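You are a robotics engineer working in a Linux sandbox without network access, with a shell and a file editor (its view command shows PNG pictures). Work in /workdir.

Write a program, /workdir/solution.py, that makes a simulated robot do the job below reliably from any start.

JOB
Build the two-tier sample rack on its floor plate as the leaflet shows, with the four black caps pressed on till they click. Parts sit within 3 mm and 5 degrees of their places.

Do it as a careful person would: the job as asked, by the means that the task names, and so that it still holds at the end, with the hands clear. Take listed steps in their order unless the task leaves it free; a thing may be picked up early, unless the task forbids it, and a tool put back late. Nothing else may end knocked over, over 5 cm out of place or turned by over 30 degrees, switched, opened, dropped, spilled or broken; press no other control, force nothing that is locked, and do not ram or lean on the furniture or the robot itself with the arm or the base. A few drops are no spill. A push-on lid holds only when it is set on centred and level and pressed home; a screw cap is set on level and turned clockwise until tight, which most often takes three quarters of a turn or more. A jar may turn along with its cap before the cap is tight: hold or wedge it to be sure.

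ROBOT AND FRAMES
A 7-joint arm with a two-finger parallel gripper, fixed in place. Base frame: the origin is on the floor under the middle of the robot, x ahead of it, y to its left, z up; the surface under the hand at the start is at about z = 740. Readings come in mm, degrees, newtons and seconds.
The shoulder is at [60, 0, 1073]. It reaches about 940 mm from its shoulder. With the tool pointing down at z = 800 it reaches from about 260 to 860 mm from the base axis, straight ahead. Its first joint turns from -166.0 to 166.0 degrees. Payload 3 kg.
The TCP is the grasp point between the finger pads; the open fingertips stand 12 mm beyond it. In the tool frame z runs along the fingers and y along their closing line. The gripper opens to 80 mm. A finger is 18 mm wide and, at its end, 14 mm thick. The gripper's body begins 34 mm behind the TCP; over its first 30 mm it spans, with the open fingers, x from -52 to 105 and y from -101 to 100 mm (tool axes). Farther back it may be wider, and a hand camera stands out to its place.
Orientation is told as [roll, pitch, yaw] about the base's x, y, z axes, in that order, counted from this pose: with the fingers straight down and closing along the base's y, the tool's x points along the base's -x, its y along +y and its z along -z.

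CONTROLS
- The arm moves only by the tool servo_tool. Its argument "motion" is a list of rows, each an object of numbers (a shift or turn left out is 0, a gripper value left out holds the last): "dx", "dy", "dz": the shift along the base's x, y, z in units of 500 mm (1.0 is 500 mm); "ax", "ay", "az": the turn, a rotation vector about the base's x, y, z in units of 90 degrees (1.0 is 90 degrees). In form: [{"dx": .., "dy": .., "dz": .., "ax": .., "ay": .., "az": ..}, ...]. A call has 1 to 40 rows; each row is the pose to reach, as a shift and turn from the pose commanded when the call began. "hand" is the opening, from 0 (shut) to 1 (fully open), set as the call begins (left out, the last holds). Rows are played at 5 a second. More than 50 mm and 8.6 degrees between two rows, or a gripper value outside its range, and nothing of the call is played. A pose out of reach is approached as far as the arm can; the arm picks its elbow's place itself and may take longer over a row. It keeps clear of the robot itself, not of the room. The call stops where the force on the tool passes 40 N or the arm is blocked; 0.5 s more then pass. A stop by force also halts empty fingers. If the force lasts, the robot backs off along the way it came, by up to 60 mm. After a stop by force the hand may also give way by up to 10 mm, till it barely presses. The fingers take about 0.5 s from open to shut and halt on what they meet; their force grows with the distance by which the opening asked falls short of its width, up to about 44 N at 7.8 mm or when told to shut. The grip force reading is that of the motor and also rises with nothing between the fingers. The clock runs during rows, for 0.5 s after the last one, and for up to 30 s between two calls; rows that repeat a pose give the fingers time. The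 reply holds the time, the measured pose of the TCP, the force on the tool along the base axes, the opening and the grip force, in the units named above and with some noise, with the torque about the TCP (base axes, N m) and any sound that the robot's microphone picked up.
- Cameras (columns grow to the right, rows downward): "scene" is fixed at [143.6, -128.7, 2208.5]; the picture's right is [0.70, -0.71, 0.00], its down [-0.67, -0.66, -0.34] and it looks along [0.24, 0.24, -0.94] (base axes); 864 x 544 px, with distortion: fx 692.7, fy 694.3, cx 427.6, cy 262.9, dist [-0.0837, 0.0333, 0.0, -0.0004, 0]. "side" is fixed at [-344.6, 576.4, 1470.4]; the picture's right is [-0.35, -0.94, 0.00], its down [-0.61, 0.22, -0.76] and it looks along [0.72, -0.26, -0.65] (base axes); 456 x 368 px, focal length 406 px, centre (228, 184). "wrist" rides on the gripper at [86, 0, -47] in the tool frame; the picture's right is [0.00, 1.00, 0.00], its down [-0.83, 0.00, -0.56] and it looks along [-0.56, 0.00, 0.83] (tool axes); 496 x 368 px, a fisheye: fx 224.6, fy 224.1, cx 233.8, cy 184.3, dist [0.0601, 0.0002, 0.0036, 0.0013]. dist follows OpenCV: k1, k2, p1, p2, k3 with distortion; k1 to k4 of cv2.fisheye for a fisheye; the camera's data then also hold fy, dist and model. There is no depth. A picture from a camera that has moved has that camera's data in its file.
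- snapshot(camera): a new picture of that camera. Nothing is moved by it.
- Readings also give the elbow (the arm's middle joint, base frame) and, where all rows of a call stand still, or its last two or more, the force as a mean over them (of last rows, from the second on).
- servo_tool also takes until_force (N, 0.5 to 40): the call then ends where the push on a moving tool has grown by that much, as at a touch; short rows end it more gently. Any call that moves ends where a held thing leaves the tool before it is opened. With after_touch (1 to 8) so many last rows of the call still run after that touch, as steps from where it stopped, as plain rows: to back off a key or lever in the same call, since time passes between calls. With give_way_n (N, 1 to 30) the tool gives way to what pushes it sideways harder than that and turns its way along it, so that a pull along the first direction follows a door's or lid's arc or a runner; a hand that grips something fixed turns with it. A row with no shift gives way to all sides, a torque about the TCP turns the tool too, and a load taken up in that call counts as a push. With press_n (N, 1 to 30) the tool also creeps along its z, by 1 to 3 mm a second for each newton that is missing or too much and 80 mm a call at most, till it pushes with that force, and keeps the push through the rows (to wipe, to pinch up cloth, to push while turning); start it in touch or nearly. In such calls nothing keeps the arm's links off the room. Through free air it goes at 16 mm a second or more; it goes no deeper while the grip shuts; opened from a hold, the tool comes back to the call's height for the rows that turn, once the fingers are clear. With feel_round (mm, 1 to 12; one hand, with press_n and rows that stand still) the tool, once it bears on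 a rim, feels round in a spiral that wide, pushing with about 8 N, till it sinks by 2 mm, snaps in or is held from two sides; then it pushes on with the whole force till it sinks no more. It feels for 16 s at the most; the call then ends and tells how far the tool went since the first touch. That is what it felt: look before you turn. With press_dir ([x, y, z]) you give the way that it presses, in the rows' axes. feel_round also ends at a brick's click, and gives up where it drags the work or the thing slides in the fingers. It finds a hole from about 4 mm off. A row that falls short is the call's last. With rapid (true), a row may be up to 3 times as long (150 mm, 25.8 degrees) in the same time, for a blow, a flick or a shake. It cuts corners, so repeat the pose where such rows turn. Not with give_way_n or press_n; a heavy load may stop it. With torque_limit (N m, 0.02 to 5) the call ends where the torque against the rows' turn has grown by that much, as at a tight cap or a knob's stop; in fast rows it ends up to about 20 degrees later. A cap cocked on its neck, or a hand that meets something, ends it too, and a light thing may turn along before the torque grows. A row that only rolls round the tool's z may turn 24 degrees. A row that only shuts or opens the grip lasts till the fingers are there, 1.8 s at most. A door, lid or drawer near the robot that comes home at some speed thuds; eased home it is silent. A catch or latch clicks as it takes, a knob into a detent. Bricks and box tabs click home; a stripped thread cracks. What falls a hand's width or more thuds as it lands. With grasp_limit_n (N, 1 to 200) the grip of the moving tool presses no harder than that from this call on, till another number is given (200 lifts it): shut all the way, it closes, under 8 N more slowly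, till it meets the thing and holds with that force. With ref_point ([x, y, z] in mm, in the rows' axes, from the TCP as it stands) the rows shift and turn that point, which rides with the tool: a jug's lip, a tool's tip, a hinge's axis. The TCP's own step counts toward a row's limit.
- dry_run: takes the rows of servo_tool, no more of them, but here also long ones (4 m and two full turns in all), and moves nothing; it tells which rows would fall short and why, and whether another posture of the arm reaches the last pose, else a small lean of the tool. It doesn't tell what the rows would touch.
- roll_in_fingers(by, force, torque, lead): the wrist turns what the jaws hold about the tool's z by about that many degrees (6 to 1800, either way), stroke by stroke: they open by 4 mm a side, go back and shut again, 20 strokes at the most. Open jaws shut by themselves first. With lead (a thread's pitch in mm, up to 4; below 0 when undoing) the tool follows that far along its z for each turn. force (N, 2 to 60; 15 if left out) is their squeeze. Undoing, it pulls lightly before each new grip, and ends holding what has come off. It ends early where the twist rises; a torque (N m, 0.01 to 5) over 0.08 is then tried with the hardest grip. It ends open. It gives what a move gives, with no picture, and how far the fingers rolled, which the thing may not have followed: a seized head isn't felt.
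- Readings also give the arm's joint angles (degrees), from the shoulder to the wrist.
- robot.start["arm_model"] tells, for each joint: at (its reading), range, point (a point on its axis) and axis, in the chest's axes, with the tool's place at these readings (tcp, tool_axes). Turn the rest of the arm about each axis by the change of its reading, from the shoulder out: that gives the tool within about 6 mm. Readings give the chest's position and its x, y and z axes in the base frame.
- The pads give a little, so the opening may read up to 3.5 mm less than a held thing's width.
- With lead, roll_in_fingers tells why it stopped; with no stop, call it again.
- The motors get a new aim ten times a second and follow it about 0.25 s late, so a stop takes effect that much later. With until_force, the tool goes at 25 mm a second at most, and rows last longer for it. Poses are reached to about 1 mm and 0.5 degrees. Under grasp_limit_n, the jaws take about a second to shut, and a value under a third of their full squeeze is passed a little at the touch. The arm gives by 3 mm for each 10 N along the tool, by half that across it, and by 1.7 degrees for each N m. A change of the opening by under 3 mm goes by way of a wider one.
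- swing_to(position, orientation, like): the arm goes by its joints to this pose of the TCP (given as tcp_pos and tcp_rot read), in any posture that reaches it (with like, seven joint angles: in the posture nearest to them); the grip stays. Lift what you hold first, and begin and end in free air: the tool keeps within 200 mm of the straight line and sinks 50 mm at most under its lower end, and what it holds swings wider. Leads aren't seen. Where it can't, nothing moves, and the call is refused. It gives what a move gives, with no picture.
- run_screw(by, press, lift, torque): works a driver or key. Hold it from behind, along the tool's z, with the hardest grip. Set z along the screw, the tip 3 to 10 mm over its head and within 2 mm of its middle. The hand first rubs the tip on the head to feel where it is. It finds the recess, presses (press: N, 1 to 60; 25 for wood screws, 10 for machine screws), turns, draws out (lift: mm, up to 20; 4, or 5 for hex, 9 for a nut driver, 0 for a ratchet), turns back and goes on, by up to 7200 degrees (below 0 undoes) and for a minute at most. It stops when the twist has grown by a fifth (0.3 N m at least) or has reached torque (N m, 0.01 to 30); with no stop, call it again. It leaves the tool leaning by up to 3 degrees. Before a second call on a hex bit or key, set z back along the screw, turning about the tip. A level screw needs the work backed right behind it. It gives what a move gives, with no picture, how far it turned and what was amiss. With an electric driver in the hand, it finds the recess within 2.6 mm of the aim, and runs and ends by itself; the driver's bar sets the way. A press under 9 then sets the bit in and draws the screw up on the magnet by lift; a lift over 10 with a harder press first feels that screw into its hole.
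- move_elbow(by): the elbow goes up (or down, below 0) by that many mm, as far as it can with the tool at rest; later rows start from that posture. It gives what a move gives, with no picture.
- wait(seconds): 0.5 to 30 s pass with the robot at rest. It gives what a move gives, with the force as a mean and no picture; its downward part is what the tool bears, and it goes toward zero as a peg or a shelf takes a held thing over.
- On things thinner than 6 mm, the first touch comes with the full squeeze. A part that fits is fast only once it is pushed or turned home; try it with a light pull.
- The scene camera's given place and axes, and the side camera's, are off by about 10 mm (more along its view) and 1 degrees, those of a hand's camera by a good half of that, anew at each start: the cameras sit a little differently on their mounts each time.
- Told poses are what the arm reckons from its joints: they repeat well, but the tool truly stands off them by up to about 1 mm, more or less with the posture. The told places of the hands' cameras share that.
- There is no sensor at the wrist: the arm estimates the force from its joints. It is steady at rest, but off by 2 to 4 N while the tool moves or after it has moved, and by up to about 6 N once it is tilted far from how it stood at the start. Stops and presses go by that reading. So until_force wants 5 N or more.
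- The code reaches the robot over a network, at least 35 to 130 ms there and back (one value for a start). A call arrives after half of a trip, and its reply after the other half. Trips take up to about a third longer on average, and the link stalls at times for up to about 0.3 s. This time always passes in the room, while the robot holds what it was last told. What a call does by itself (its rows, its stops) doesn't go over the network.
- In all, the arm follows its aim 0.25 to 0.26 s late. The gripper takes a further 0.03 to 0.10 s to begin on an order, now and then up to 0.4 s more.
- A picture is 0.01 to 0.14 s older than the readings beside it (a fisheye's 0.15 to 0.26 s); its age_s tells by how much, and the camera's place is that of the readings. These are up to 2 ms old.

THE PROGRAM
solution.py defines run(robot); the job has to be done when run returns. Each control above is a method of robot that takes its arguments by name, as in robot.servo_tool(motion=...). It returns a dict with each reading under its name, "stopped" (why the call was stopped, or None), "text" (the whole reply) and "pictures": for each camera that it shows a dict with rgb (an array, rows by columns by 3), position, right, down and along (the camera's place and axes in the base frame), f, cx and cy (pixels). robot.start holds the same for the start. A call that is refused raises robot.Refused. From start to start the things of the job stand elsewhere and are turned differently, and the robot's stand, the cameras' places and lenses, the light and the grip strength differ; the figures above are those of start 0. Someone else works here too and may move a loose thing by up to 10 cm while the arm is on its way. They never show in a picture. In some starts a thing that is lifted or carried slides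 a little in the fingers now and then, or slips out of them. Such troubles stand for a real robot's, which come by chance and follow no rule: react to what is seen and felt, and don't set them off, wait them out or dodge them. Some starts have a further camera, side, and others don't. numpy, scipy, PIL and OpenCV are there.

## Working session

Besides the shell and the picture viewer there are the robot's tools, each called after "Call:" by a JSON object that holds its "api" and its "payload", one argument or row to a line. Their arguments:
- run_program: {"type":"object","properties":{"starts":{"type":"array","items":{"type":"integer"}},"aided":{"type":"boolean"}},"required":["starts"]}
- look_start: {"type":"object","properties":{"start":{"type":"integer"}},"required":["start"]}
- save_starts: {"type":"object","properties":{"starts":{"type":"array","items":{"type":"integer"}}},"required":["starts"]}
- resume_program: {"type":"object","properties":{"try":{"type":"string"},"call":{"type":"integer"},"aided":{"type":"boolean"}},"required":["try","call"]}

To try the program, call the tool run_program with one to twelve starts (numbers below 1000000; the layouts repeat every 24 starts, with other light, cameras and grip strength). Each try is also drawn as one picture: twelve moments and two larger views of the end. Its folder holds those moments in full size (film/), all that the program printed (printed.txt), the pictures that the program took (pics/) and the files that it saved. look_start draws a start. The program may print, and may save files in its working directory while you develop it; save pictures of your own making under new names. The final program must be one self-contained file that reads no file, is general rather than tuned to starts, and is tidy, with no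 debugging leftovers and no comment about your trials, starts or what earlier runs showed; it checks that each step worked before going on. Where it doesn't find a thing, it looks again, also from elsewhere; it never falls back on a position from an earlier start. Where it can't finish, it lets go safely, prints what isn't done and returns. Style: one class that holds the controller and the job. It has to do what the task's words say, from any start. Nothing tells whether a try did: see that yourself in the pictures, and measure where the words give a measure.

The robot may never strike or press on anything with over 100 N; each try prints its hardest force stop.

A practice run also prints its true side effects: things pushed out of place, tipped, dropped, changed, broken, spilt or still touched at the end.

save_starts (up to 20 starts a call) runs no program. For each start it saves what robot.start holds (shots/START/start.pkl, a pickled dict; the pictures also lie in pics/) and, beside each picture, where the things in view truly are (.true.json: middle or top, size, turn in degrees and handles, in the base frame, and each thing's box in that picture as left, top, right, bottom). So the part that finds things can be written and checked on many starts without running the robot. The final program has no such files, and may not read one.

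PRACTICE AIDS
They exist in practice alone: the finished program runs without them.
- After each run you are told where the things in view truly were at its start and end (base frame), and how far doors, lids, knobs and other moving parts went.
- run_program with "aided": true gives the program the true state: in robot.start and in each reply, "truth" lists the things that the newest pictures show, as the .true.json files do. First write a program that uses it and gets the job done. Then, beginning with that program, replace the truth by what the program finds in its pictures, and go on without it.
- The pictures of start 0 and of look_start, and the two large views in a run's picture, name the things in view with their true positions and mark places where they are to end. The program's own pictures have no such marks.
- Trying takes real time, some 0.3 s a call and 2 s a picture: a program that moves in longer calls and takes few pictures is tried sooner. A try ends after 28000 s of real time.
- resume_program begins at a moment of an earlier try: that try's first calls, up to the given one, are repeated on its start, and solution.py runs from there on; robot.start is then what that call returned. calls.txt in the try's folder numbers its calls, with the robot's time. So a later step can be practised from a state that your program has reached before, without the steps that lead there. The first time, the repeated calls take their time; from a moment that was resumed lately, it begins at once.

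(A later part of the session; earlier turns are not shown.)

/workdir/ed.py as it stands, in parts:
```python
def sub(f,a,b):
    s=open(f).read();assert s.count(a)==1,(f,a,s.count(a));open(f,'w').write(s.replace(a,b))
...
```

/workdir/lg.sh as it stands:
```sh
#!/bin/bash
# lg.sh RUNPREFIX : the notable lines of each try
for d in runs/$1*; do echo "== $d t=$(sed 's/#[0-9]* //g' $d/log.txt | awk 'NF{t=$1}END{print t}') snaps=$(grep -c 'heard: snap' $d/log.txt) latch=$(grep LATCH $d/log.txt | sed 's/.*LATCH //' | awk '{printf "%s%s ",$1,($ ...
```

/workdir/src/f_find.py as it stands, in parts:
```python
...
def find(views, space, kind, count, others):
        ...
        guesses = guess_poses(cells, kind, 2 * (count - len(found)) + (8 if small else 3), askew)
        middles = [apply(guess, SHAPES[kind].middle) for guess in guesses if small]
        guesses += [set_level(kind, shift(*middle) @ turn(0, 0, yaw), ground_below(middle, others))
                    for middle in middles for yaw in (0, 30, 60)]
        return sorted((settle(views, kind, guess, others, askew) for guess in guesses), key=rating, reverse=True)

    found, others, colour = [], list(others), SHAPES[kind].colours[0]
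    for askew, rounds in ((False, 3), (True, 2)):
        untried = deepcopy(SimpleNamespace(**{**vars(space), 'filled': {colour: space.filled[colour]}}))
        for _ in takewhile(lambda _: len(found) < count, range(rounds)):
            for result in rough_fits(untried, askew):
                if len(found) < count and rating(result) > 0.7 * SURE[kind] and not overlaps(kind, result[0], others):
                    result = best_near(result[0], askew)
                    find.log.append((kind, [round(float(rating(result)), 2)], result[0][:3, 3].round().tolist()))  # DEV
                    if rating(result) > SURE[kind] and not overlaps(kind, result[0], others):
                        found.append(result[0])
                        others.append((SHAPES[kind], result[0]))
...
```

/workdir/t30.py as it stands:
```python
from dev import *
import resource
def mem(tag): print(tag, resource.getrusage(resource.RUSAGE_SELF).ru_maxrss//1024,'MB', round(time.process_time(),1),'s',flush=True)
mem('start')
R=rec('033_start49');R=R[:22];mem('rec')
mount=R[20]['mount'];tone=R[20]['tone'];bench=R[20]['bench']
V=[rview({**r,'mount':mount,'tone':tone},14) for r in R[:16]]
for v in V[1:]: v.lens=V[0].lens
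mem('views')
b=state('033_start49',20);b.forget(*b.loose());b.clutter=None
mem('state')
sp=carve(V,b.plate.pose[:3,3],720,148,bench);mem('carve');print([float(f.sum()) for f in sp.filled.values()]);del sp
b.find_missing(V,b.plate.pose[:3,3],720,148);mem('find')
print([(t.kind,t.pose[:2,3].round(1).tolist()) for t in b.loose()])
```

```bash
cd /workdir; export OMP_NUM_THREADS=1 OPENBLAS_NUM_THREADS=1; timeout 570 python3 -m cProfile -o prof.out t30.py >/dev/null; python3 -c "
import pstats;pstats.Stats('prof.out').sort_stats('cumtime').print_stats(28)" | cut -c1-150 | tail -32; sed -n 1,58p src/e_fit.py; sed -n 1,173p src/a_geom.py | grep -n "def cast" -A32
```

```text
   ncalls  tottime  percall  cumtime  percall filename:lineno(function)
    405/1    0.006    0.000  261.413  261.413 {built-in method builtins.exec}
        1    0.005    0.005  261.413  261.413 t30.py:1(<module>)
        1    0.001    0.001  251.380  251.380 /workdir/src/h_job.py:253(find_missing)
        5    0.010    0.002  245.175   49.035 /workdir/src/f_find.py:280(find)
     1216    0.087    0.000  177.996    0.146 /workdir/src/f_find.py:206(settle)
     2214    0.147    0.000  175.857    0.079 /workdir/src/e_fit.py:96(fit)
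     2214    0.910    0.000  175.701    0.079 /workdir/src/e_fit.py:77(fit_group)
     9074    0.843    0.000  161.805    0.018 /workdir/src/e_fit.py:82(match_all)
   145184   15.302    0.000  160.961    0.001 /workdir/src/e_fit.py:32(match_edges)
   117/70    0.002    0.000  143.391    2.048 /workdir/src/f_find.py:291(best_near)
7198/4777    0.010    0.000  141.726    0.030 {built-in method builtins.max}
   145184   18.295    0.000  119.954    0.001 /workdir/src/e_fit.py:6(outline)
      922    0.005    0.000  117.901    0.128 /workdir/src/f_find.py:293(<genexpr>)
   181362    6.328    0.000   85.963    0.000 /workdir/src/a_geom.py:164(cast_all)
  1212871   37.091    0.000   85.129    0.000 /workdir/src/a_geom.py:146(cast)
       13    0.009    0.001   78.096    6.007 /workdir/src/f_find.py:296(rough_fits)
770603/532421    0.453    0.000   70.072    0.000 {built-in method builtins.sorted}
      424    0.002    0.000   60.102    0.142 /workdir/src/f_find.py:302(<genexpr>)
     2152    0.097    0.000   56.190    0.026 /workdir/src/f_find.py:282(rating)
     2152    1.775    0.001   48.666    0.023 /workdir/src/f_find.py:267(presence)
   470827   27.021    0.000   27.021    0.000 {method 'reduceat' of 'numpy.ufunc' objects}
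  1174896    5.747    0.000   22.090    0.000 /workdir/src/c_view.py:35(sample)
   617536   16.773    0.000   21.745    0.000 /workdir/src/c_view.py:28(project)
  1365940    1.601    0.000   14.548    0.000 /workdir/src/a_geom.py:73(norm)
   147780    1.220    0.000   13.649    0.000 {built-in method builtins.sum}
  1174896   12.460    0.000   12.460    0.000 {remap}


# ---------------------------------------------------------------- fitting shapes to pictures

LEVEL = (8, 8, 0.01, 0.005, 0.005, 10)


def outline(view, shape, pose, others):
    """The points where the shape's coloured pieces end in this view, unless something hides them."""
    eye, axes, colours = view.pose[:3, 3], pose[:3, :3], paint(shape, pose)[shape.piece]
    sight = shape.points - apply(inverse(pose), eye)
    facing = [dot(face, sight) for face in shape.faces]
    index = np.flatnonzero((facing[0] * facing[1] < 0) & (colours != STEEL))
    index = index[sample(view.valid, project(view, apply(pose, shape.points[index]))) > 0.99]
    points, along = apply(pose, shape.points[index]), shape.along[index] @ axes.T
    outward = unit(np.cross(along, points - eye))
    outward *= np.sign(dot(outward @ axes, shape.faces[0][index] + shape.faces[1][index]))[:, None]
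    colours, depth = colours[index], norm(points - eye)
    pixel = (depth / view.lens.focal[0])[:, None]
    rays = np.vstack([unit(points + outward * pixel * step - eye) for step in (0.15, 2.5)])
    met, met_colour = (a.reshape(2, -1) for a in cast_all([(shape, pose)] + others, eye, rays))
    alike = (met_colour == colours) | (met_colour == WHITE) & (colours == GREY)
    keep = (met > depth - 4).all(0) & ~alike.any(0)
    points, along, outward = points[keep], along[keep], outward[keep]
    pixels = project(view, points)
    tangents = (project(view, points + 0.1 * along) - pixels) * 10
    normals = unit(tangents[:, ::-1] * (1, -1))
    scale = dot(project(view, points + 0.1 * outward) - pixels, normals) * 10
    return SimpleNamespace(points=points, pixels=pixels, normals=normals * np.sign(scale)[:, None],
                           gain=outward * abs(scale)[:, None], colours=colours[keep],
                           share=np.minimum(norm(tangents), 1.5))


def match_edges(view, shape, pose, others, reach):
    """The outline, with the offset (pixels) to the picture's best edge for each point and the trust in it."""
    line = outline(view, shape, pose, others)
    steps = np.arange(-reach - 2, reach + 2.1, 0.5)
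    grid = line.pixels[:, None] + line.normals[:, None] * steps[:, None]
    sideways = line.normals[:, None, ::-1] * (1, -1)
    rgb = sum(sample(view.rgb, grid + sideways * k) for k in (-1, 0, 1)) / 3
    own = np.zeros(grid.shape[:2])
    for colour in set(line.colours):
        own[line.colours == colour] = sample(view.colours[colour], grid[line.colours == colour])
    slope = norm(rgb[:, 4:-2] - rgb[:, 2:-4])
    before, peak, after = slope[:, :-2], slope[:, 1:-1], slope[:, 2:]
    trust = ramp(own[:, :-8] - 0.8 * own[:, 8:], 0.05, 0.5) * ramp(peak, 2, 8) * (peak >= before) * (peak > after)
    trust *= sample(view.valid, grid[:, 4:-4])
    best = np.arange(len(grid)), (trust * np.sqrt(peak) * np.exp(-0.7 * (steps[4:-4] / reach) ** 2)).argmax(1)
    fraction = (before[best] - after[best]) / np.minimum(before[best] - 2 * peak[best] + after[best], -1e-6) / 2
    line.offset, line.trust = steps[4:-4][best[1]] + 0.5 * np.clip(fraction, -1, 1), trust[best]
    return line


def edge_rows(line, pivot, axes):
    """How each offset changes with a shift along and a turn about these axes through the pivot."""
    return np.hstack([line.gain @ axes, np.radians(np.cross(line.points - pivot, line.gain) @ axes)])


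def solve_edges(rows, lines, reach, drift, slack):
    """The step that best cancels the offsets, ignoring stray edges and keeping drift + step within its slack."""
146:def cast(shape, pose, eye, rays):
147-    """How far unit rays from the eye go till they meet the shape, and the colour they meet."""
148-    back = inverse(pose)
149-    eye, rays = apply(back, eye), rays @ pose[:3, :3]
150-    depth, colour = np.full(len(rays), np.inf), np.full(len(rays), -1)
151-    to_middle = shape.middle - eye
152-    near = to_middle @ to_middle - np.maximum(rays @ to_middle, 0) ** 2 < shape.radius ** 2
153-    if near.any():
154-        slope = shape.planes[:, :3] @ rays[near].T
155-        reach = -(shape.planes[:, :3] @ eye + shape.planes[:, 3])[:, None] / (slope + 1e-12)
156-        enter = np.maximum.reduceat(np.where(slope < 0, reach, 0), shape.firsts)
157-        leave = np.minimum.reduceat(np.where(slope < 0, np.inf, reach), shape.firsts)
158-        enter[(enter >= leave) | (enter <= 0)] = np.inf
159-        depth[near] = enter.min(0)
160-        colour[near] = np.where(np.isfinite(depth[near]), paint(shape, pose)[enter.argmin(0)], -1)
161-    return depth, colour
162-
163-
164:def cast_all(bodies, eye, rays):
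165-    """Like cast, for the nearest of several bodies (shape, pose)."""
166-    depth, colour = np.full(len(rays), np.inf), np.full(len(rays), -1)
167-    for shape, pose in bodies:
168-        own_depth, own_colour = cast(shape, pose, eye, rays)
169-        colour = np.where(own_depth < depth, own_colour, colour)
170-        depth = np.minimum(depth, own_depth)
171-    return depth, colour
172-
173-
```

```bash
cd /workdir; python3 - <<'E'
from ed import *
f='src/f_find.py'
sub(f,"untried = deepcopy(SimpleNamespace(**{**vars(space), 'filled': {colour: space.filled[colour]}}))","""untried = SimpleNamespace(origin=space.origin, size=space.size, filled={colour: space.filled[colour].copy()},
                                  floor=space.floor.copy())""")
E
grep -n "deepcopy" src/*.py; sed -i '/^from copy import deepcopy$/d' src/a_geom.py; grep -n "deepcopy" src/*.py; ./build.sh dev 'DEV.limit=3000'; python3 -c "import ast;ast.parse(open('solution.py').read())"; cat build.sh
```

```text
src/a_geom.py:9:from copy import deepcopy
2120 solution.py
#!/bin/bash
# build.sh -> dev build; build.sh final -> strips DEV lines
cd /workdir; cat src/*.py > solution.py
if [ "$1" = final ]; then python3 - <<'P'
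import re
s=''.join(l for l in open('solution.py') if not l.rstrip().endswith('# DEV'))
s=s.replace('      RackBuilder(robot).build()','    RackBuilder(robot).build()')
s=re.sub(r'\n{4,}','\n\n\n',s);s=re.sub(r'\n\n\n(    \S)',r'\n\n\1',s).rstrip()+'\n'
open('solution.py','w').write(s)
P
fi
if [ "$1" = dev ]; then printf '%s\n' "$2" >> solution.py; fi
python3 -m py_compile solution.py && wc -l solution.py
```

Call:
{"api": "run_program", "payload": {
  "starts": [58,59,60,61,62,63],
  "aided": true
}}

```text
start 58: the program ran to its end; ended at 1224 s after 578 calls; force stops 0; side effects: none; picture: runs/034_start58/film.png
truly, at the start (base frame, mm): rack floor plate middle [493.0, -195.0, 756.0], turned -92.0 degrees; end frame middle [442.0, 83.0, 808.0], turned -93.0 degrees; end frame middle [625.0, 113.0, 800.0], turned 18.0 degrees; rack beam middle [332.0, -52.0, 751.0], turned -84.0 degrees; rack beam middle [380.0, -278.0, 751.0], turned -91.0 degrees; deck bar middle [641.0, -264.0, 748.0], turned -13.0 degrees; deck bar middle [602.0, -595.0, 748.0], turned -52.0 degrees; deck bar middle [429.0, -517.0, 748.0], turned -95.0 degrees; end frame middle [447.0, 317.0, 800.0], turned 106.0 degrees; end frame middle [480.0, 197.0, 815.0], turned -113.0 degrees; rack beam middle [276.0, 20.0, 751.0], turned -96.0 degrees; rack beam middle [264.0, -282.0, 751.0], turned -83.0 degrees; deck bar middle [398.0, -442.0, 748.0], turned -91.0 degrees; deck bar middle [455.0, -651.0, 748.0], turned 165.0 degrees; deck bar middle [467.0, -395.0, 748.0], turned 95.0 degrees; guard bollard middle [255.0, 239.0, 763.0], turned 9.0 degrees
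truly, at the end (base frame, mm): rack floor plate middle [493.0, -195.0, 756.0], turned -92.0 degrees; end frame middle [500.0, -299.0, 811.0], turned 88.0 degrees; end frame middle [506.0, -92.0, 811.0], turned -92.0 degrees; rack beam middle [554.0, -197.0, 830.0], turned -92.0 degrees; rack beam middle [454.0, -194.0, 930.0], turned -92.0 degrees; deck bar middle [504.0, -138.0, 831.0], turned 88.0 degrees; deck bar middle [506.0, -137.0, 931.0], turned -91.0 degrees; deck bar middle [503.0, -196.0, 931.0], turned -91.0 degrees; end frame middle [501.0, -298.0, 911.0], turned 88.0 degrees; end frame middle [507.0, -92.0, 911.0], turned -91.0 degrees; rack beam middle [554.0, -197.0, 930.0], turned -92.0 degrees; rack beam middle [454.0, -194.0, 830.0], turned -92.0 degrees; deck bar middle [502.0, -195.0, 831.0], turned -92.0 degrees; deck bar middle [501.0, -253.0, 931.0], turned -92.0 degrees; deck bar middle [501.0, -254.0, 831.0], turned 88.0 degrees; guard bollard middle [427.0, -83.0, 774.0], turned -54.0 degrees
Setback: a pose was out of reach.
The rack is built.

start 59: the program ran to its end; ended at 1325 s after 632 calls; force stops 0; side effects: none; picture: runs/034_start59/film.png
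truly, at the start (base frame, mm): rack floor plate middle [481.0, 406.0, 756.0], turned 124.0 degrees; end frame middle [294.0, 508.0, 760.0], turned 90.0 degrees; end frame middle [80.0, 728.0, 800.0], turned -173.0 degrees; rack beam middle [297.0, 369.0, 751.0], turned -47.0 degrees; rack beam middle [459.0, 223.0, 751.0], turned -42.0 degrees; deck bar middle [500.0, 61.0, 748.0], turned 36.0 degrees; deck bar middle [725.0, 244.0, 748.0], turned -131.0 degrees; deck bar middle [700.0, 408.0, 748.0], turned 43.0 degrees; end frame middle [227.0, 702.0, 815.0], turned 103.0 degrees; end frame middle [132.0, 437.0, 800.0], turned 62.0 degrees; rack beam middle [298.0, 295.0, 751.0], turned -44.0 degrees; rack beam middle [632.0, 30.0, 751.0], turned -36.0 degrees; deck bar middle [861.0, 153.0, 748.0], turned 24.0 degrees; deck bar middle [722.0, 112.0, 748.0], turned -54.0 degrees; deck bar middle [763.0, 52.0, 748.0], turned 115.0 degrees; guard bollard middle [223.0, 315.0, 763.0], turned 30.0 degrees
truly, at the end (base frame, mm): rack floor plate middle [481.0, 406.0, 756.0], turned 124.0 degrees; end frame middle [530.0, 315.0, 811.0], turned 124.0 degrees; end frame middle [414.0, 486.0, 811.0], turned -56.0 degrees; rack beam middle [514.0, 428.0, 830.0], turned -56.0 degrees; rack beam middle [431.0, 372.0, 930.0], turned 125.0 degrees; deck bar middle [505.0, 353.0, 831.0], turned 125.0 degrees; deck bar middle [473.0, 400.0, 831.0], turned -56.0 degrees; deck bar middle [505.0, 353.0, 931.0], turned -55.0 degrees; end frame middle [531.0, 316.0, 911.0], turned 124.0 degrees; end frame middle [414.0, 485.0, 911.0], turned -55.0 degrees; rack beam middle [431.0, 373.0, 830.0], turned -55.0 degrees; rack beam middle [513.0, 429.0, 930.0], turned -56.0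 degrees; deck bar middle [440.0, 449.0, 931.0], turned 124.0 degrees; deck bar middle [472.0, 402.0, 931.0], turned -55.0 degrees; deck bar middle [440.0, 448.0, 831.0], turned 125.0 degrees; guard bollard middle [477.0, 537.0, 774.0], turned 26.0 degrees
Setback: a bollard slipped out of the fingers.
Setback: a beam slipped out of the fingers.
The rack is built.

start 60: the program ran to its end; ended at 1021 s after 518 calls; force stops 0; side effects: none; picture: runs/034_start60/film.png
truly, at the start (base frame, mm): rack floor plate middle [570.0, -212.0, 756.0], turned 89.0 degrees; end frame middle [610.0, 15.0, 808.0], turned 86.0 degrees; end frame middle [680.0, 166.0, 800.0], turned 11.0 degrees; rack beam middle [411.0, -108.0, 751.0], turned -102.0 degrees; rack beam middle [435.0, -345.0, 751.0], turned -102.0 degrees; deck bar middle [611.0, -397.0, 748.0], turned -85.0 degrees; deck bar middle [665.0, -598.0, 748.0], turned -10.0 degrees; deck bar middle [551.0, -596.0, 748.0], turned -123.0 degrees; end frame middle [550.0, 111.0, 815.0], turned -104.0 degrees; end frame middle [554.0, 191.0, 815.0], turned 78.0 degrees; rack beam middle [332.0, -23.0, 751.0], turned -77.0 degrees; rack beam middle [310.0, -247.0, 751.0], turned -86.0 degrees; deck bar middle [545.0, -476.0, 748.0], turned -68.0 degrees; deck bar middle [403.0, -481.0, 748.0], turned -96.0 degrees; deck bar middle [464.0, -757.0, 748.0], turned 17.0 degrees; guard bollard middle [436.0, 178.0, 763.0], turned 159.0 degrees
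truly, at the end (base frame, mm): rack floor plate middle [570.0, -212.0, 756.0], turned 89.0 degrees; end frame middle [558.0, -315.0, 811.0], turned 89.0 degrees; end frame middle [561.0, -108.0, 811.0], turned -91.0 degrees; rack beam middle [609.0, -212.0, 930.0], turned -91.0 degrees; rack beam middle [509.0, -212.0, 830.0], turned -91.0 degrees; deck bar middle [559.0, -212.0, 931.0], turned -90.0 degrees; deck bar middle [557.0, -270.0, 931.0], turned -91.0 degrees; deck bar middle [560.0, -154.0, 831.0], turned -90.0 degrees; end frame middle [558.0, -315.0, 911.0], turned 89.0 degrees; end frame middle [560.0, -108.0, 911.0], turned -91.0 degrees; rack beam middle [510.0, -211.0, 930.0], turned -91.0 degrees; rack beam middle [610.0, -212.0, 830.0], turned -91.0 degrees; deck bar middle [558.0, -212.0, 831.0], turned -91.0 degrees; deck bar middle [558.0, -269.0, 831.0], turned -91.0 degrees; deck bar middle [559.0, -154.0, 931.0], turned 89.0 degrees; guard bollard middle [641.0, -104.0, 774.0], turned 128.0 degrees
The rack is built.

start 61: the program ran to its end; ended at 837 s after 436 calls; force stops 0; side effects: none; picture: runs/034_start61/film.png
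truly, at the start (base frame, mm): rack floor plate middle [523.0, 382.0, 756.0], turned -45.0 degrees; end frame middle [275.0, 477.0, 800.0], turned -97.0 degrees; end frame middle [493.0, 618.0, 800.0], turned 46.0 degrees; rack beam middle [240.0, 317.0, 751.0], turned 135.0 degrees; rack beam middle [473.0, 250.0, 751.0], turned 134.0 degrees; deck bar middle [707.0, 238.0, 748.0], turned 27.0 degrees; deck bar middle [809.0, 258.0, 748.0], turned -146.0 degrees; deck bar middle [857.0, -28.0, 748.0], turned 127.0 degrees; end frame middle [358.0, 610.0, 815.0], turned -150.0 degrees; end frame middle [186.0, 665.0, 800.0], turned -168.0 degrees; rack beam middle [275.0, 342.0, 751.0], turned -48.0 degrees; rack beam middle [475.0, 153.0, 751.0], turned 134.0 degrees; deck bar middle [894.0, 112.0, 748.0], turned -91.0 degrees; deck bar middle [636.0, 88.0, 748.0], turned -132.0 degrees; deck bar middle [796.0, 68.0, 748.0], turned -119.0 degrees; guard bollard middle [356.0, 378.0, 763.0], turned 114.0 degrees
truly, at the end (base frame, mm): rack floor plate middle [523.0, 382.0, 756.0], turned -45.0 degrees; end frame middle [604.0, 316.0, 811.0], turned 135.0 degrees; end frame middle [458.0, 462.0, 811.0], turned -45.0 degrees; rack beam middle [495.0, 354.0, 930.0], turned 135.0 degrees; rack beam middle [566.0, 424.0, 830.0], turned 135.0 degrees; deck bar middle [529.0, 388.0, 831.0], turned -45.0 degrees; deck bar middle [489.0, 430.0, 931.0], turned -45.0 degrees; deck bar middle [530.0, 389.0, 931.0], turned 135.0 degrees; end frame middle [458.0, 462.0, 911.0], turned -45.0 degrees; end frame middle [604.0, 317.0, 911.0], turned 135.0 degrees; rack beam middle [567.0, 425.0, 930.0], turned -45.0 degrees; rack beam middle [495.0, 353.0, 830.0], turned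 135.0 degrees; deck bar middle [571.0, 348.0, 931.0], turned -44.0 degrees; deck bar middle [488.0, 429.0, 831.0], turned -44.0 degrees; deck bar middle [570.0, 347.0, 831.0], turned -45.0 degrees; guard bollard middle [397.0, 411.0, 774.0], turned 72.0 degrees
The rack is built.

start 62: the program ran to its end; ended at 1263 s after 633 calls; force stops 0; side effects: none; picture: runs/034_start62/film.png
truly, at the start (base frame, mm): rack floor plate middle [519.0, 394.0, 756.0], turned -47.0 degrees; end frame middle [423.0, 626.0, 808.0], turned -19.0 degrees; end frame middle [198.0, 726.0, 800.0], turned -66.0 degrees; rack beam middle [358.0, 345.0, 751.0], turned -24.0 degrees; rack beam middle [571.0, -18.0, 751.0], turned 133.0 degrees; deck bar middle [699.0, 145.0, 748.0], turned 152.0 degrees; deck bar middle [644.0, 464.0, 748.0], turned 37.0 degrees; deck bar middle [483.0, 214.0, 748.0], turned -107.0 degrees; end frame middle [308.0, 631.0, 815.0], turned -40.0 degrees; end frame middle [261.0, 671.0, 815.0], turned -40.0 degrees; rack beam middle [283.0, 282.0, 751.0], turned 143.0 degrees; rack beam middle [466.0, 135.0, 751.0], turned -47.0 degrees; deck bar middle [782.0, -12.0, 748.0], turned -102.0 degrees; deck bar middle [617.0, 39.0, 748.0], turned 40.0 degrees; deck bar middle [753.0, 91.0, 748.0], turned 128.0 degrees; guard bollard middle [168.0, 391.0, 763.0], turned 179.0 degrees
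truly, at the end (base frame, mm): rack floor plate middle [519.0, 394.0, 756.0], turned -47.0 degrees; end frame middle [456.0, 477.0, 811.0], turned -47.0 degrees; end frame middle [597.0, 324.0, 811.0], turned 133.0 degrees; rack beam middle [563.0, 435.0, 930.0], turned -47.0 degrees; rack beam middle [491.0, 366.0, 930.0], turned 133.0 degrees; deck bar middle [526.0, 402.0, 831.0], turned 133.0 degrees; deck bar middle [486.0, 442.0, 931.0], turned -47.0 degrees; deck bar middle [566.0, 359.0, 931.0], turned -47.0 degrees; end frame middle [456.0, 477.0, 911.0], turned -47.0 degrees; end frame middle [597.0, 325.0, 911.0], turned 133.0 degrees; rack beam middle [490.0, 367.0, 830.0], turned 133.0 degrees; rack beam middle [563.0, 435.0, 830.0], turned -47.0 degrees; deck bar middle [527.0, 400.0, 931.0], turned -47.0 degrees; deck bar middle [566.0, 358.0, 831.0], turned 133.0 degrees; deck bar middle [487.0, 443.0, 831.0], turned 133.0 degrees; guard bollard middle [393.0, 427.0, 774.0], turned 156.0 degrees
Setback: a frame slipped out of the fingers.
Setback: a bar slipped out of the fingers.
Setback: a bar slipped out of the fingers.
Setback: a bar slipped out of the fingers.
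The rack is built.

start 63: the program ran to its end; ended at 1025 s after 532 calls; force stops 0; side effects: none; picture: runs/034_start63/film.png
truly, at the start (base frame, mm): rack floor plate middle [537.0, -109.0, 756.0], turned -95.0 degrees; end frame middle [430.0, 297.0, 800.0], turned -89.0 degrees; end frame middle [493.0, 162.0, 808.0], turned -139.0 degrees; rack beam middle [693.0, -33.0, 751.0], turned 81.0 degrees; rack beam middle [396.0, -256.0, 751.0], turned -100.0 degrees; deck bar middle [683.0, -326.0, 748.0], turned 27.0 degrees; deck bar middle [679.0, -501.0, 748.0], turned -53.0 degrees; deck bar middle [419.0, -539.0, 748.0], turned 35.0 degrees; end frame middle [669.0, 319.0, 800.0], turned 9.0 degrees; end frame middle [556.0, 402.0, 800.0], turned 132.0 degrees; rack beam middle [346.0, -6.0, 751.0], turned 89.0 degrees; rack beam middle [308.0, -268.0, 751.0], turned 73.0 degrees; deck bar middle [505.0, -345.0, 748.0], turned -167.0 degrees; deck bar middle [552.0, -496.0, 748.0], turned 99.0 degrees; deck bar middle [656.0, -616.0, 748.0], turned 143.0 degrees; guard bollard middle [413.0, 69.0, 763.0], turned -130.0 degrees
truly, at the end (base frame, mm): rack floor plate middle [537.0, -109.0, 756.0], turned -95.0 degrees; end frame middle [538.0, -212.0, 811.0], turned 85.0 degrees; end frame middle [556.0, -7.0, 811.0], turned -95.0 degrees; rack beam middle [498.0, -105.0, 930.0], turned 85.0 degrees; rack beam middle [598.0, -113.0, 830.0], turned -95.0 degrees; deck bar middle [552.0, -52.0, 831.0], turned 85.0 degrees; deck bar middle [541.0, -167.0, 931.0], turned -94.0 degrees; deck bar middle [541.0, -167.0, 831.0], turned 85.0 degrees; end frame middle [556.0, -7.0, 911.0], turned -95.0 degrees; end frame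 middle [538.0, -212.0, 911.0], turned 85.0 degrees; rack beam middle [498.0, -105.0, 830.0], turned 85.0 degrees; rack beam middle [597.0, -114.0, 930.0], turned 85.0 degrees; deck bar middle [546.0, -109.0, 831.0], turned -95.0 degrees; deck bar middle [546.0, -109.0, 931.0], turned 86.0 degrees; deck bar middle [552.0, -51.0, 931.0], turned 86.0 degrees; guard bollard middle [477.0, 7.0, 774.0], turned -145.0 degrees
Setback: the fingers missed a cap.
The rack is built.
```

```bash
cd /workdir; export OMP_NUM_THREADS=1; timeout 550 python3 ev2.py runs/034*; ./lg.sh 034 | grep -v "aside\|found"
```

```text
034_start58 1 own max 2.3 4 caps 1.9 true max 1.5 plate [ 0.05 -0.04] [-0.37  0.04]
034_start59 -1 own max 1.5 12 caps 2.1 true max 1.8 plate [0.12 0.04] [-0.61  0.19]
034_start60 -1 own max 2.0 14 caps 0.9 true max 2.2 plate [-0.16 -0.21] [-0.65 -1.1 ]
034_start61 1 own max 1.8 6 caps 2.8 true max 1.6 plate [-0.1  -0.08] [-0.09 -0.76]
034_start62 1 own max 2.0 4 caps 1.3 true max 1.7 plate [ 0.25 -0.06] [-0.16 -0.11]
034_start63 1 own max 1.8 4 caps 3.8 true max 1.7 plate [-0.02 -0.01] [ 0.44 -0.55]
0 bollard own [0.2  0.64] [0.24 0.64] true [0.12 0.46] [0.3  0.52] diff sd [0.38 0.5 ] q 0.4
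1 bollard own [-0.03  0.01] [0.45 0.44] true [0.29 0.02] [0.73 0.55] diff sd [0.08 0.39] q 0.4
2 frame   own [0.07 0.44] [0.41 0.15] true [-0.02 -0.17] [0.47 0.45] diff sd [0.46 0.44] q 0.57
3 frame   own [0.08 0.3 ] [0.21 0.38] true [ 0.   -0.01] [0.64 0.4 ] diff sd [0.56 0.33] q 0.65
4 beam    own [-0.14  0.4 ] [1.32 0.64] true [-0.15  0.24] [0.79 0.7 ] diff sd [1.33 0.19] q 0.61
5 beam    own [-0.27  0.16] [0.94 0.65] true [0.07 0.24] [0.5  0.51] diff sd [0.71 0.36] q 0.67
6 bar     own [ 0.03 -1.07] [0.66 0.46] true [-0.26 -0.84] [0.54 0.87] diff sd [0.39 0.5 ] q 0.81
7 bar     own [-0.   -0.77] [0.59 0.43] true [-0.11 -0.65] [0.53 0.6 ] diff sd [0.41 0.34] q 0.81
8 bar     own [ 0.25 -0.75] [0.38 0.64] true [ 0.13 -0.59] [0.39 0.54] diff sd [0.45 0.22] q 0.82
9 frame   own [-0.2  0.5] [0.29 0.23] true [-0.07  0.22] [0.53 0.41] diff sd [0.32 0.26] q 0.75
10 frame   own [-0.22  0.33] [0.44 0.57] true [-0.27  0.12] [0.45 1.03] diff sd [0.27 0.61] q 0.71
11 beam    own [-0.04  0.93] [0.16 0.62] true [-0.    0.39] [0.31 0.66] diff sd [0.24 0.36] q 0.72
12 beam    own [-0.17  0.54] [0.73 0.43] true [-0.05  0.15] [0.81 0.72] diff sd [0.53 0.38] q 0.67
13 bar     own [-0.17 -0.16] [0.51 0.27] true [-0.12 -0.33] [0.94 0.52] diff sd [0.53 0.43] q 0.87
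14 bar     own [-0.2  -0.32] [0.27 0.98] true [-0.27 -0.51] [0.51 1.1 ] diff sd [0.52 0.25] q 0.87
15 bar     own [-0.25 -0.26] [0.17 0.61] true [-0.29 -0.33] [0.28 0.85] diff sd [0.25 0.42] q 0.87
16 cap     own [0.11 0.57] [0.83 0.35] true [nan nan] [nan nan] diff sd [nan nan] q 0.51
17 cap     own [-0.41  0.79] [0.98 0.74] true [nan nan] [nan nan] diff sd [nan nan] q 0.48
18 cap     own [-0.58  0.38] [0.6  0.57] true [nan nan] [nan nan] diff sd [nan nan] q 0.54
19 cap     own [-0.47  1.29] [1.09 1.33] true [nan nan] [nan nan] diff sd [nan nan] q 0.5
== runs/034_start58 t=1224 snaps=4 latch=-0.1 0.1  The rack is built.
  53 DRAG bar [638, -24, 768, -0.0, -0.0, 0.0] [638, -35, 768, 0.0, -0.0, 10]
 119 DRAG bar [815, -48, 772, 0.2, -20, 30] [790, -47, 772, 0.1, -20, 30]
 173 DRAG bar [833, -53, 772, -0.2, -20, 149] [793, -51, 772, -0.9, -20, 147]
 806   >> out of reach, approached as far as the arm can: row 3 (row 3: the arm would meet the robot's body; short by 6.0 mm and 0.0 degrees) [300, 64
 811 TROUBLE a pose was out of reach 
== runs/034_start59 t=1325 snaps=4 latch=1.5 1.5  The rack is built.
 179 DRAG bar [759, 32, 768, -0.0, -0.0, 0.0] [734, 32, 768, -0.0, -0.0, -0.1]
 246 DRAG bar [825, 11, 772, -0.2, -20, 149] [801, 11, 772, -0.3, -20, 149]
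 313 TROUBLE a bollard slipped out of the fingers 
 893 TROUBLE a beam slipped out of the fingers 
== runs/034_start60 t=1021 snaps=4 latch=0.0 1.3 1.3  The rack is built.
== runs/034_start61 t=837 snaps=4 latch=-0.2 -0.2  The rack is built.
== runs/034_start62 t=1263 snaps=4 latch=1.4 0.0 1.3  The rack is built.
  53 DRAG bar [746, 38, 768, -0.0, -0.0, 0.0] [738, 29, 768, 0.0, -0.0, 9.3]
 189 TROUBLE a frame slipped out of the fingers 
 561 TROUBLE a bar slipped out of the fingers 
 909 TROUBLE a bar slipped out of the fingers 
1013 TROUBLE a bar slipped out of the fingers 
== runs/034_start63 t=1025 snaps=4 latch=0.0 1.1 0.1  The rack is built.
  53 DRAG bar [851, -46, 771, -19, -30, 150] [788, -51, 772, 2.0, -19, 155]
 867 TROUBLE the fingers missed a cap 
```

View /workdir/runs/034_start58/film.png

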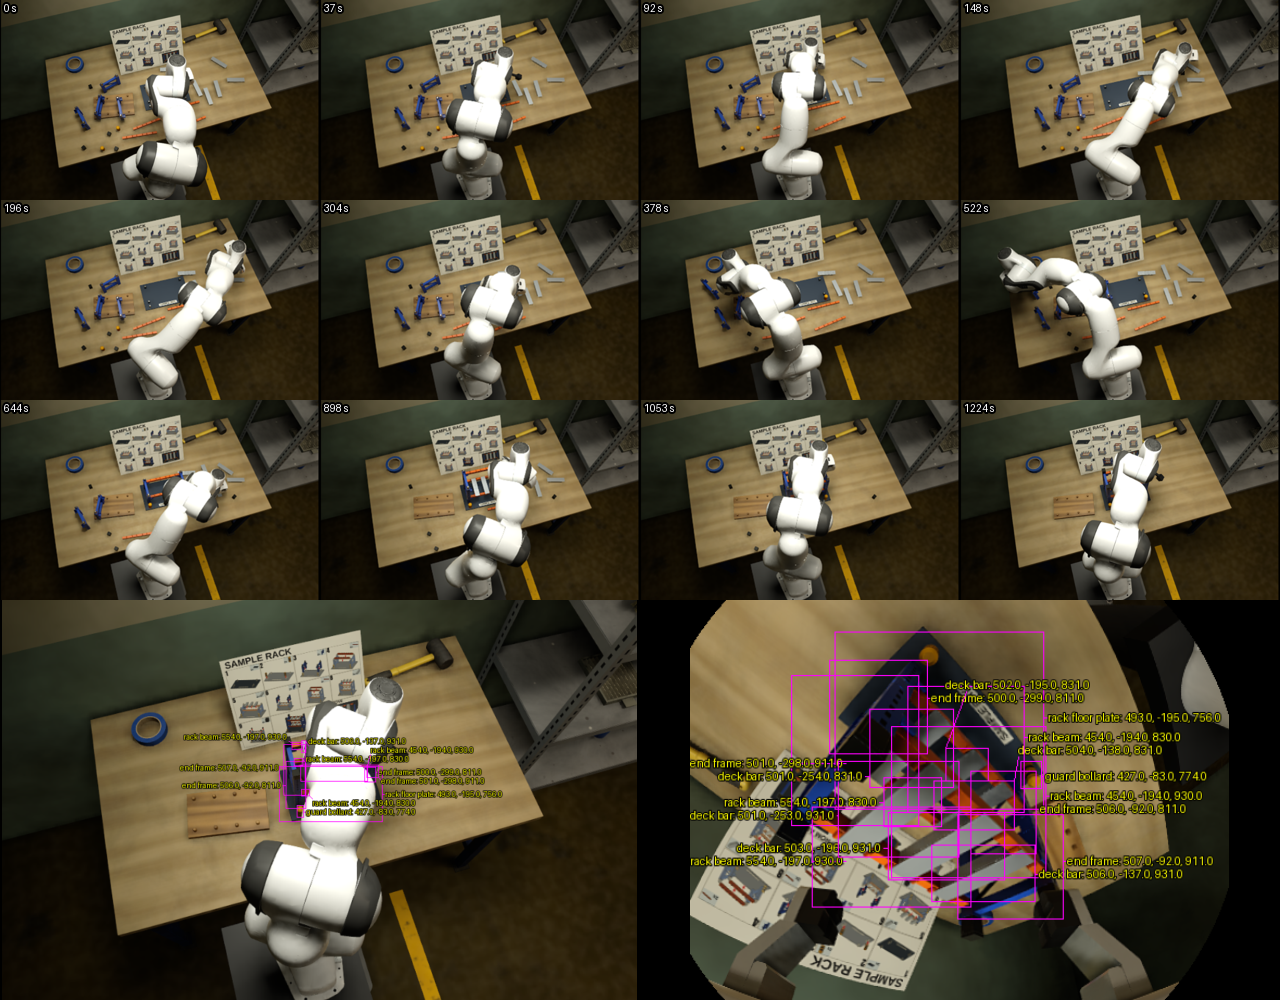

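```bash
cd /workdir; rm -rf src_v7; cp -r src src_v7; ./build.sh final; awk 'length>120' solution.py; grep -n "DEV\|self.log\|^class \|open(" solution.py; python3 -m pyflakes solution.py 2>&1 | head; sed -n 1,145p solution.py
```

```text
2053 solution.py
1266:class RackBuilder:
python3.13: No module named pyflakes
"""Builds the two-tier sample rack on its floor plate.

Parts are found by fitting their shapes to pictures of the wrist camera. Lengths are in mm,
angles in degrees, and poses are 4 x 4 matrices in the base frame unless told otherwise.
"""
import re
from collections import Counter
from contextlib import suppress
from functools import lru_cache, partial
from itertools import product, takewhile
from types import SimpleNamespace

import cv2
import numpy as np
from scipy import ndimage
from scipy.spatial import ConvexHull, cKDTree
from scipy.spatial.transform import Rotation


# ---------------------------------------------------------------- poses

def shift(x=0.0, y=0.0, z=0.0):
    pose = np.eye(4)
    pose[:3, 3] = x, y, z
    return pose


def turn(x=0.0, y=0.0, z=0.0):
    """The pose that turns by this rotation vector."""
    pose = np.eye(4)
    pose[:3, :3] = cv2.Rodrigues(np.radians([x, y, z]).astype(float))[0]
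    return pose


def inverse(pose):
    out = np.eye(4)
    out[:3, :3] = pose[:3, :3].T
    out[:3, 3] = -pose[:3, 3] @ pose[:3, :3]
    return out


def apply(pose, points):
    return np.asarray(points) @ pose[:3, :3].T + pose[:3, 3]


def nudge(pose, step, pivot):
    """The pose shifted by step[:3] and turned by step[3:] about the pivot."""
    return shift(*(pivot + step[:3])) @ turn(*step[3:]) @ shift(*-pivot) @ pose


def turn_between(start, end):
    """The rotation vector that takes one pose's axes to the other's."""
    return Rotation.from_matrix(end[:3, :3] @ start[:3, :3].T).as_rotvec(degrees=True)


def is_near(one, other, length, angle):
    return norm(one[:3, 3] - other[:3, 3]) < length and norm(turn_between(one, other)) < angle


def heading(vector):
    return np.degrees(np.arctan2(vector[1], vector[0]))


def tilt(pose):
    return np.degrees(np.arccos(np.clip(pose[..., 2, 2], -1, 1)))


def wrap(angle, middle=0.0):
    return (angle - middle + 180) % 360 - 180 + middle


def norm(vectors):
    return np.linalg.norm(vectors, axis=-1)


def unit(vectors):
    return vectors / (norm(vectors)[..., None] + 1e-12)


def dot(one, other):
    return np.einsum('...i,...i', one, other)


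def across(vectors, axis):
    """The directions of the vectors' parts at right angles to the axis."""
    return unit(vectors - dot(vectors, axis)[..., None] * axis)


# ---------------------------------------------------------------- shapes

def block(x, y, *sections):
    """Corners of a stack of rectangles (z, half x, half y) centred on x, y."""
    return np.array([(x + i * half_x, y + j * half_y, z) for z, half_x, half_y in sections
                     for i in (-1, 1) for j in (-1, 1)], float)


def box(x, y, z):
    return np.array(list(product(x, y, z)), float)


def rod(x, y, *sections, sides=20):
    """Corners of a stack of circles (z, radius) centred on x, y."""
    angles = np.arange(sides) * 2 * np.pi / sides
    return np.array([(x + r * np.cos(a), y + r * np.sin(a), z) for z, r in sections for a in angles])


def make_shape(pieces, spacing=2.5):
    """A union of convex pieces (colour, corners): their planes, and points along their edges."""
    planes, samples = [], []
    for number, (_, corners) in enumerate(pieces):
        hull = ConvexHull(corners)
        planes.append(np.unique(hull.equations.round(4), axis=0))
        normals = hull.equations[:, :3]
        for i, k in product(range(len(normals)), range(3)):
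            j = hull.neighbors[i, k]
            if j > i and normals[i] @ normals[j] < 0.9999:
                a, b = corners[np.delete(hull.simplices[i], k)]
                count = max(1, round(norm(b - a) / spacing))
                samples += [np.r_[a + (b - a) * (n + 0.5) / count, unit(b - a), normals[i], normals[j], number]
                            for n in range(count)]
    samples = np.array(samples)
    corners = np.vstack([piece[1] for piece in pieces])
    middle = (corners.min(0) + corners.max(0)) / 2
    return SimpleNamespace(
        planes=np.vstack(planes), firsts=np.cumsum([0] + [len(p) for p in planes[:-1]]),
        colours=np.array([piece[0] for piece in pieces]), corners=corners, middle=middle,
        radius=norm(corners - middle).max(), points=samples[:, :3], along=samples[:, 3:6],
        faces=(samples[:, 6:9], samples[:, 9:12]), piece=samples[:, 12].astype(int))


def distance(shape, points):
    """About how far points, given in the shape's frame, lie outside it."""
    heights = shape.planes[:, :3] @ points.T + shape.planes[:, 3:]
    return np.maximum.reduceat(heights, shape.firsts).min(0)


def paint(shape, pose):
    """The colours that a shape's pieces show in this pose. The sides of a bar that lies level mirror the bench."""
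    turned_up = BAR_FACES @ pose[2, :3] > 0.92
    if shape.colours[0] != GREY:
        return shape.colours
    return np.where(turned_up | ~turned_up.any(), GREY, STEEL)


def cast(shape, pose, eye, rays):
```

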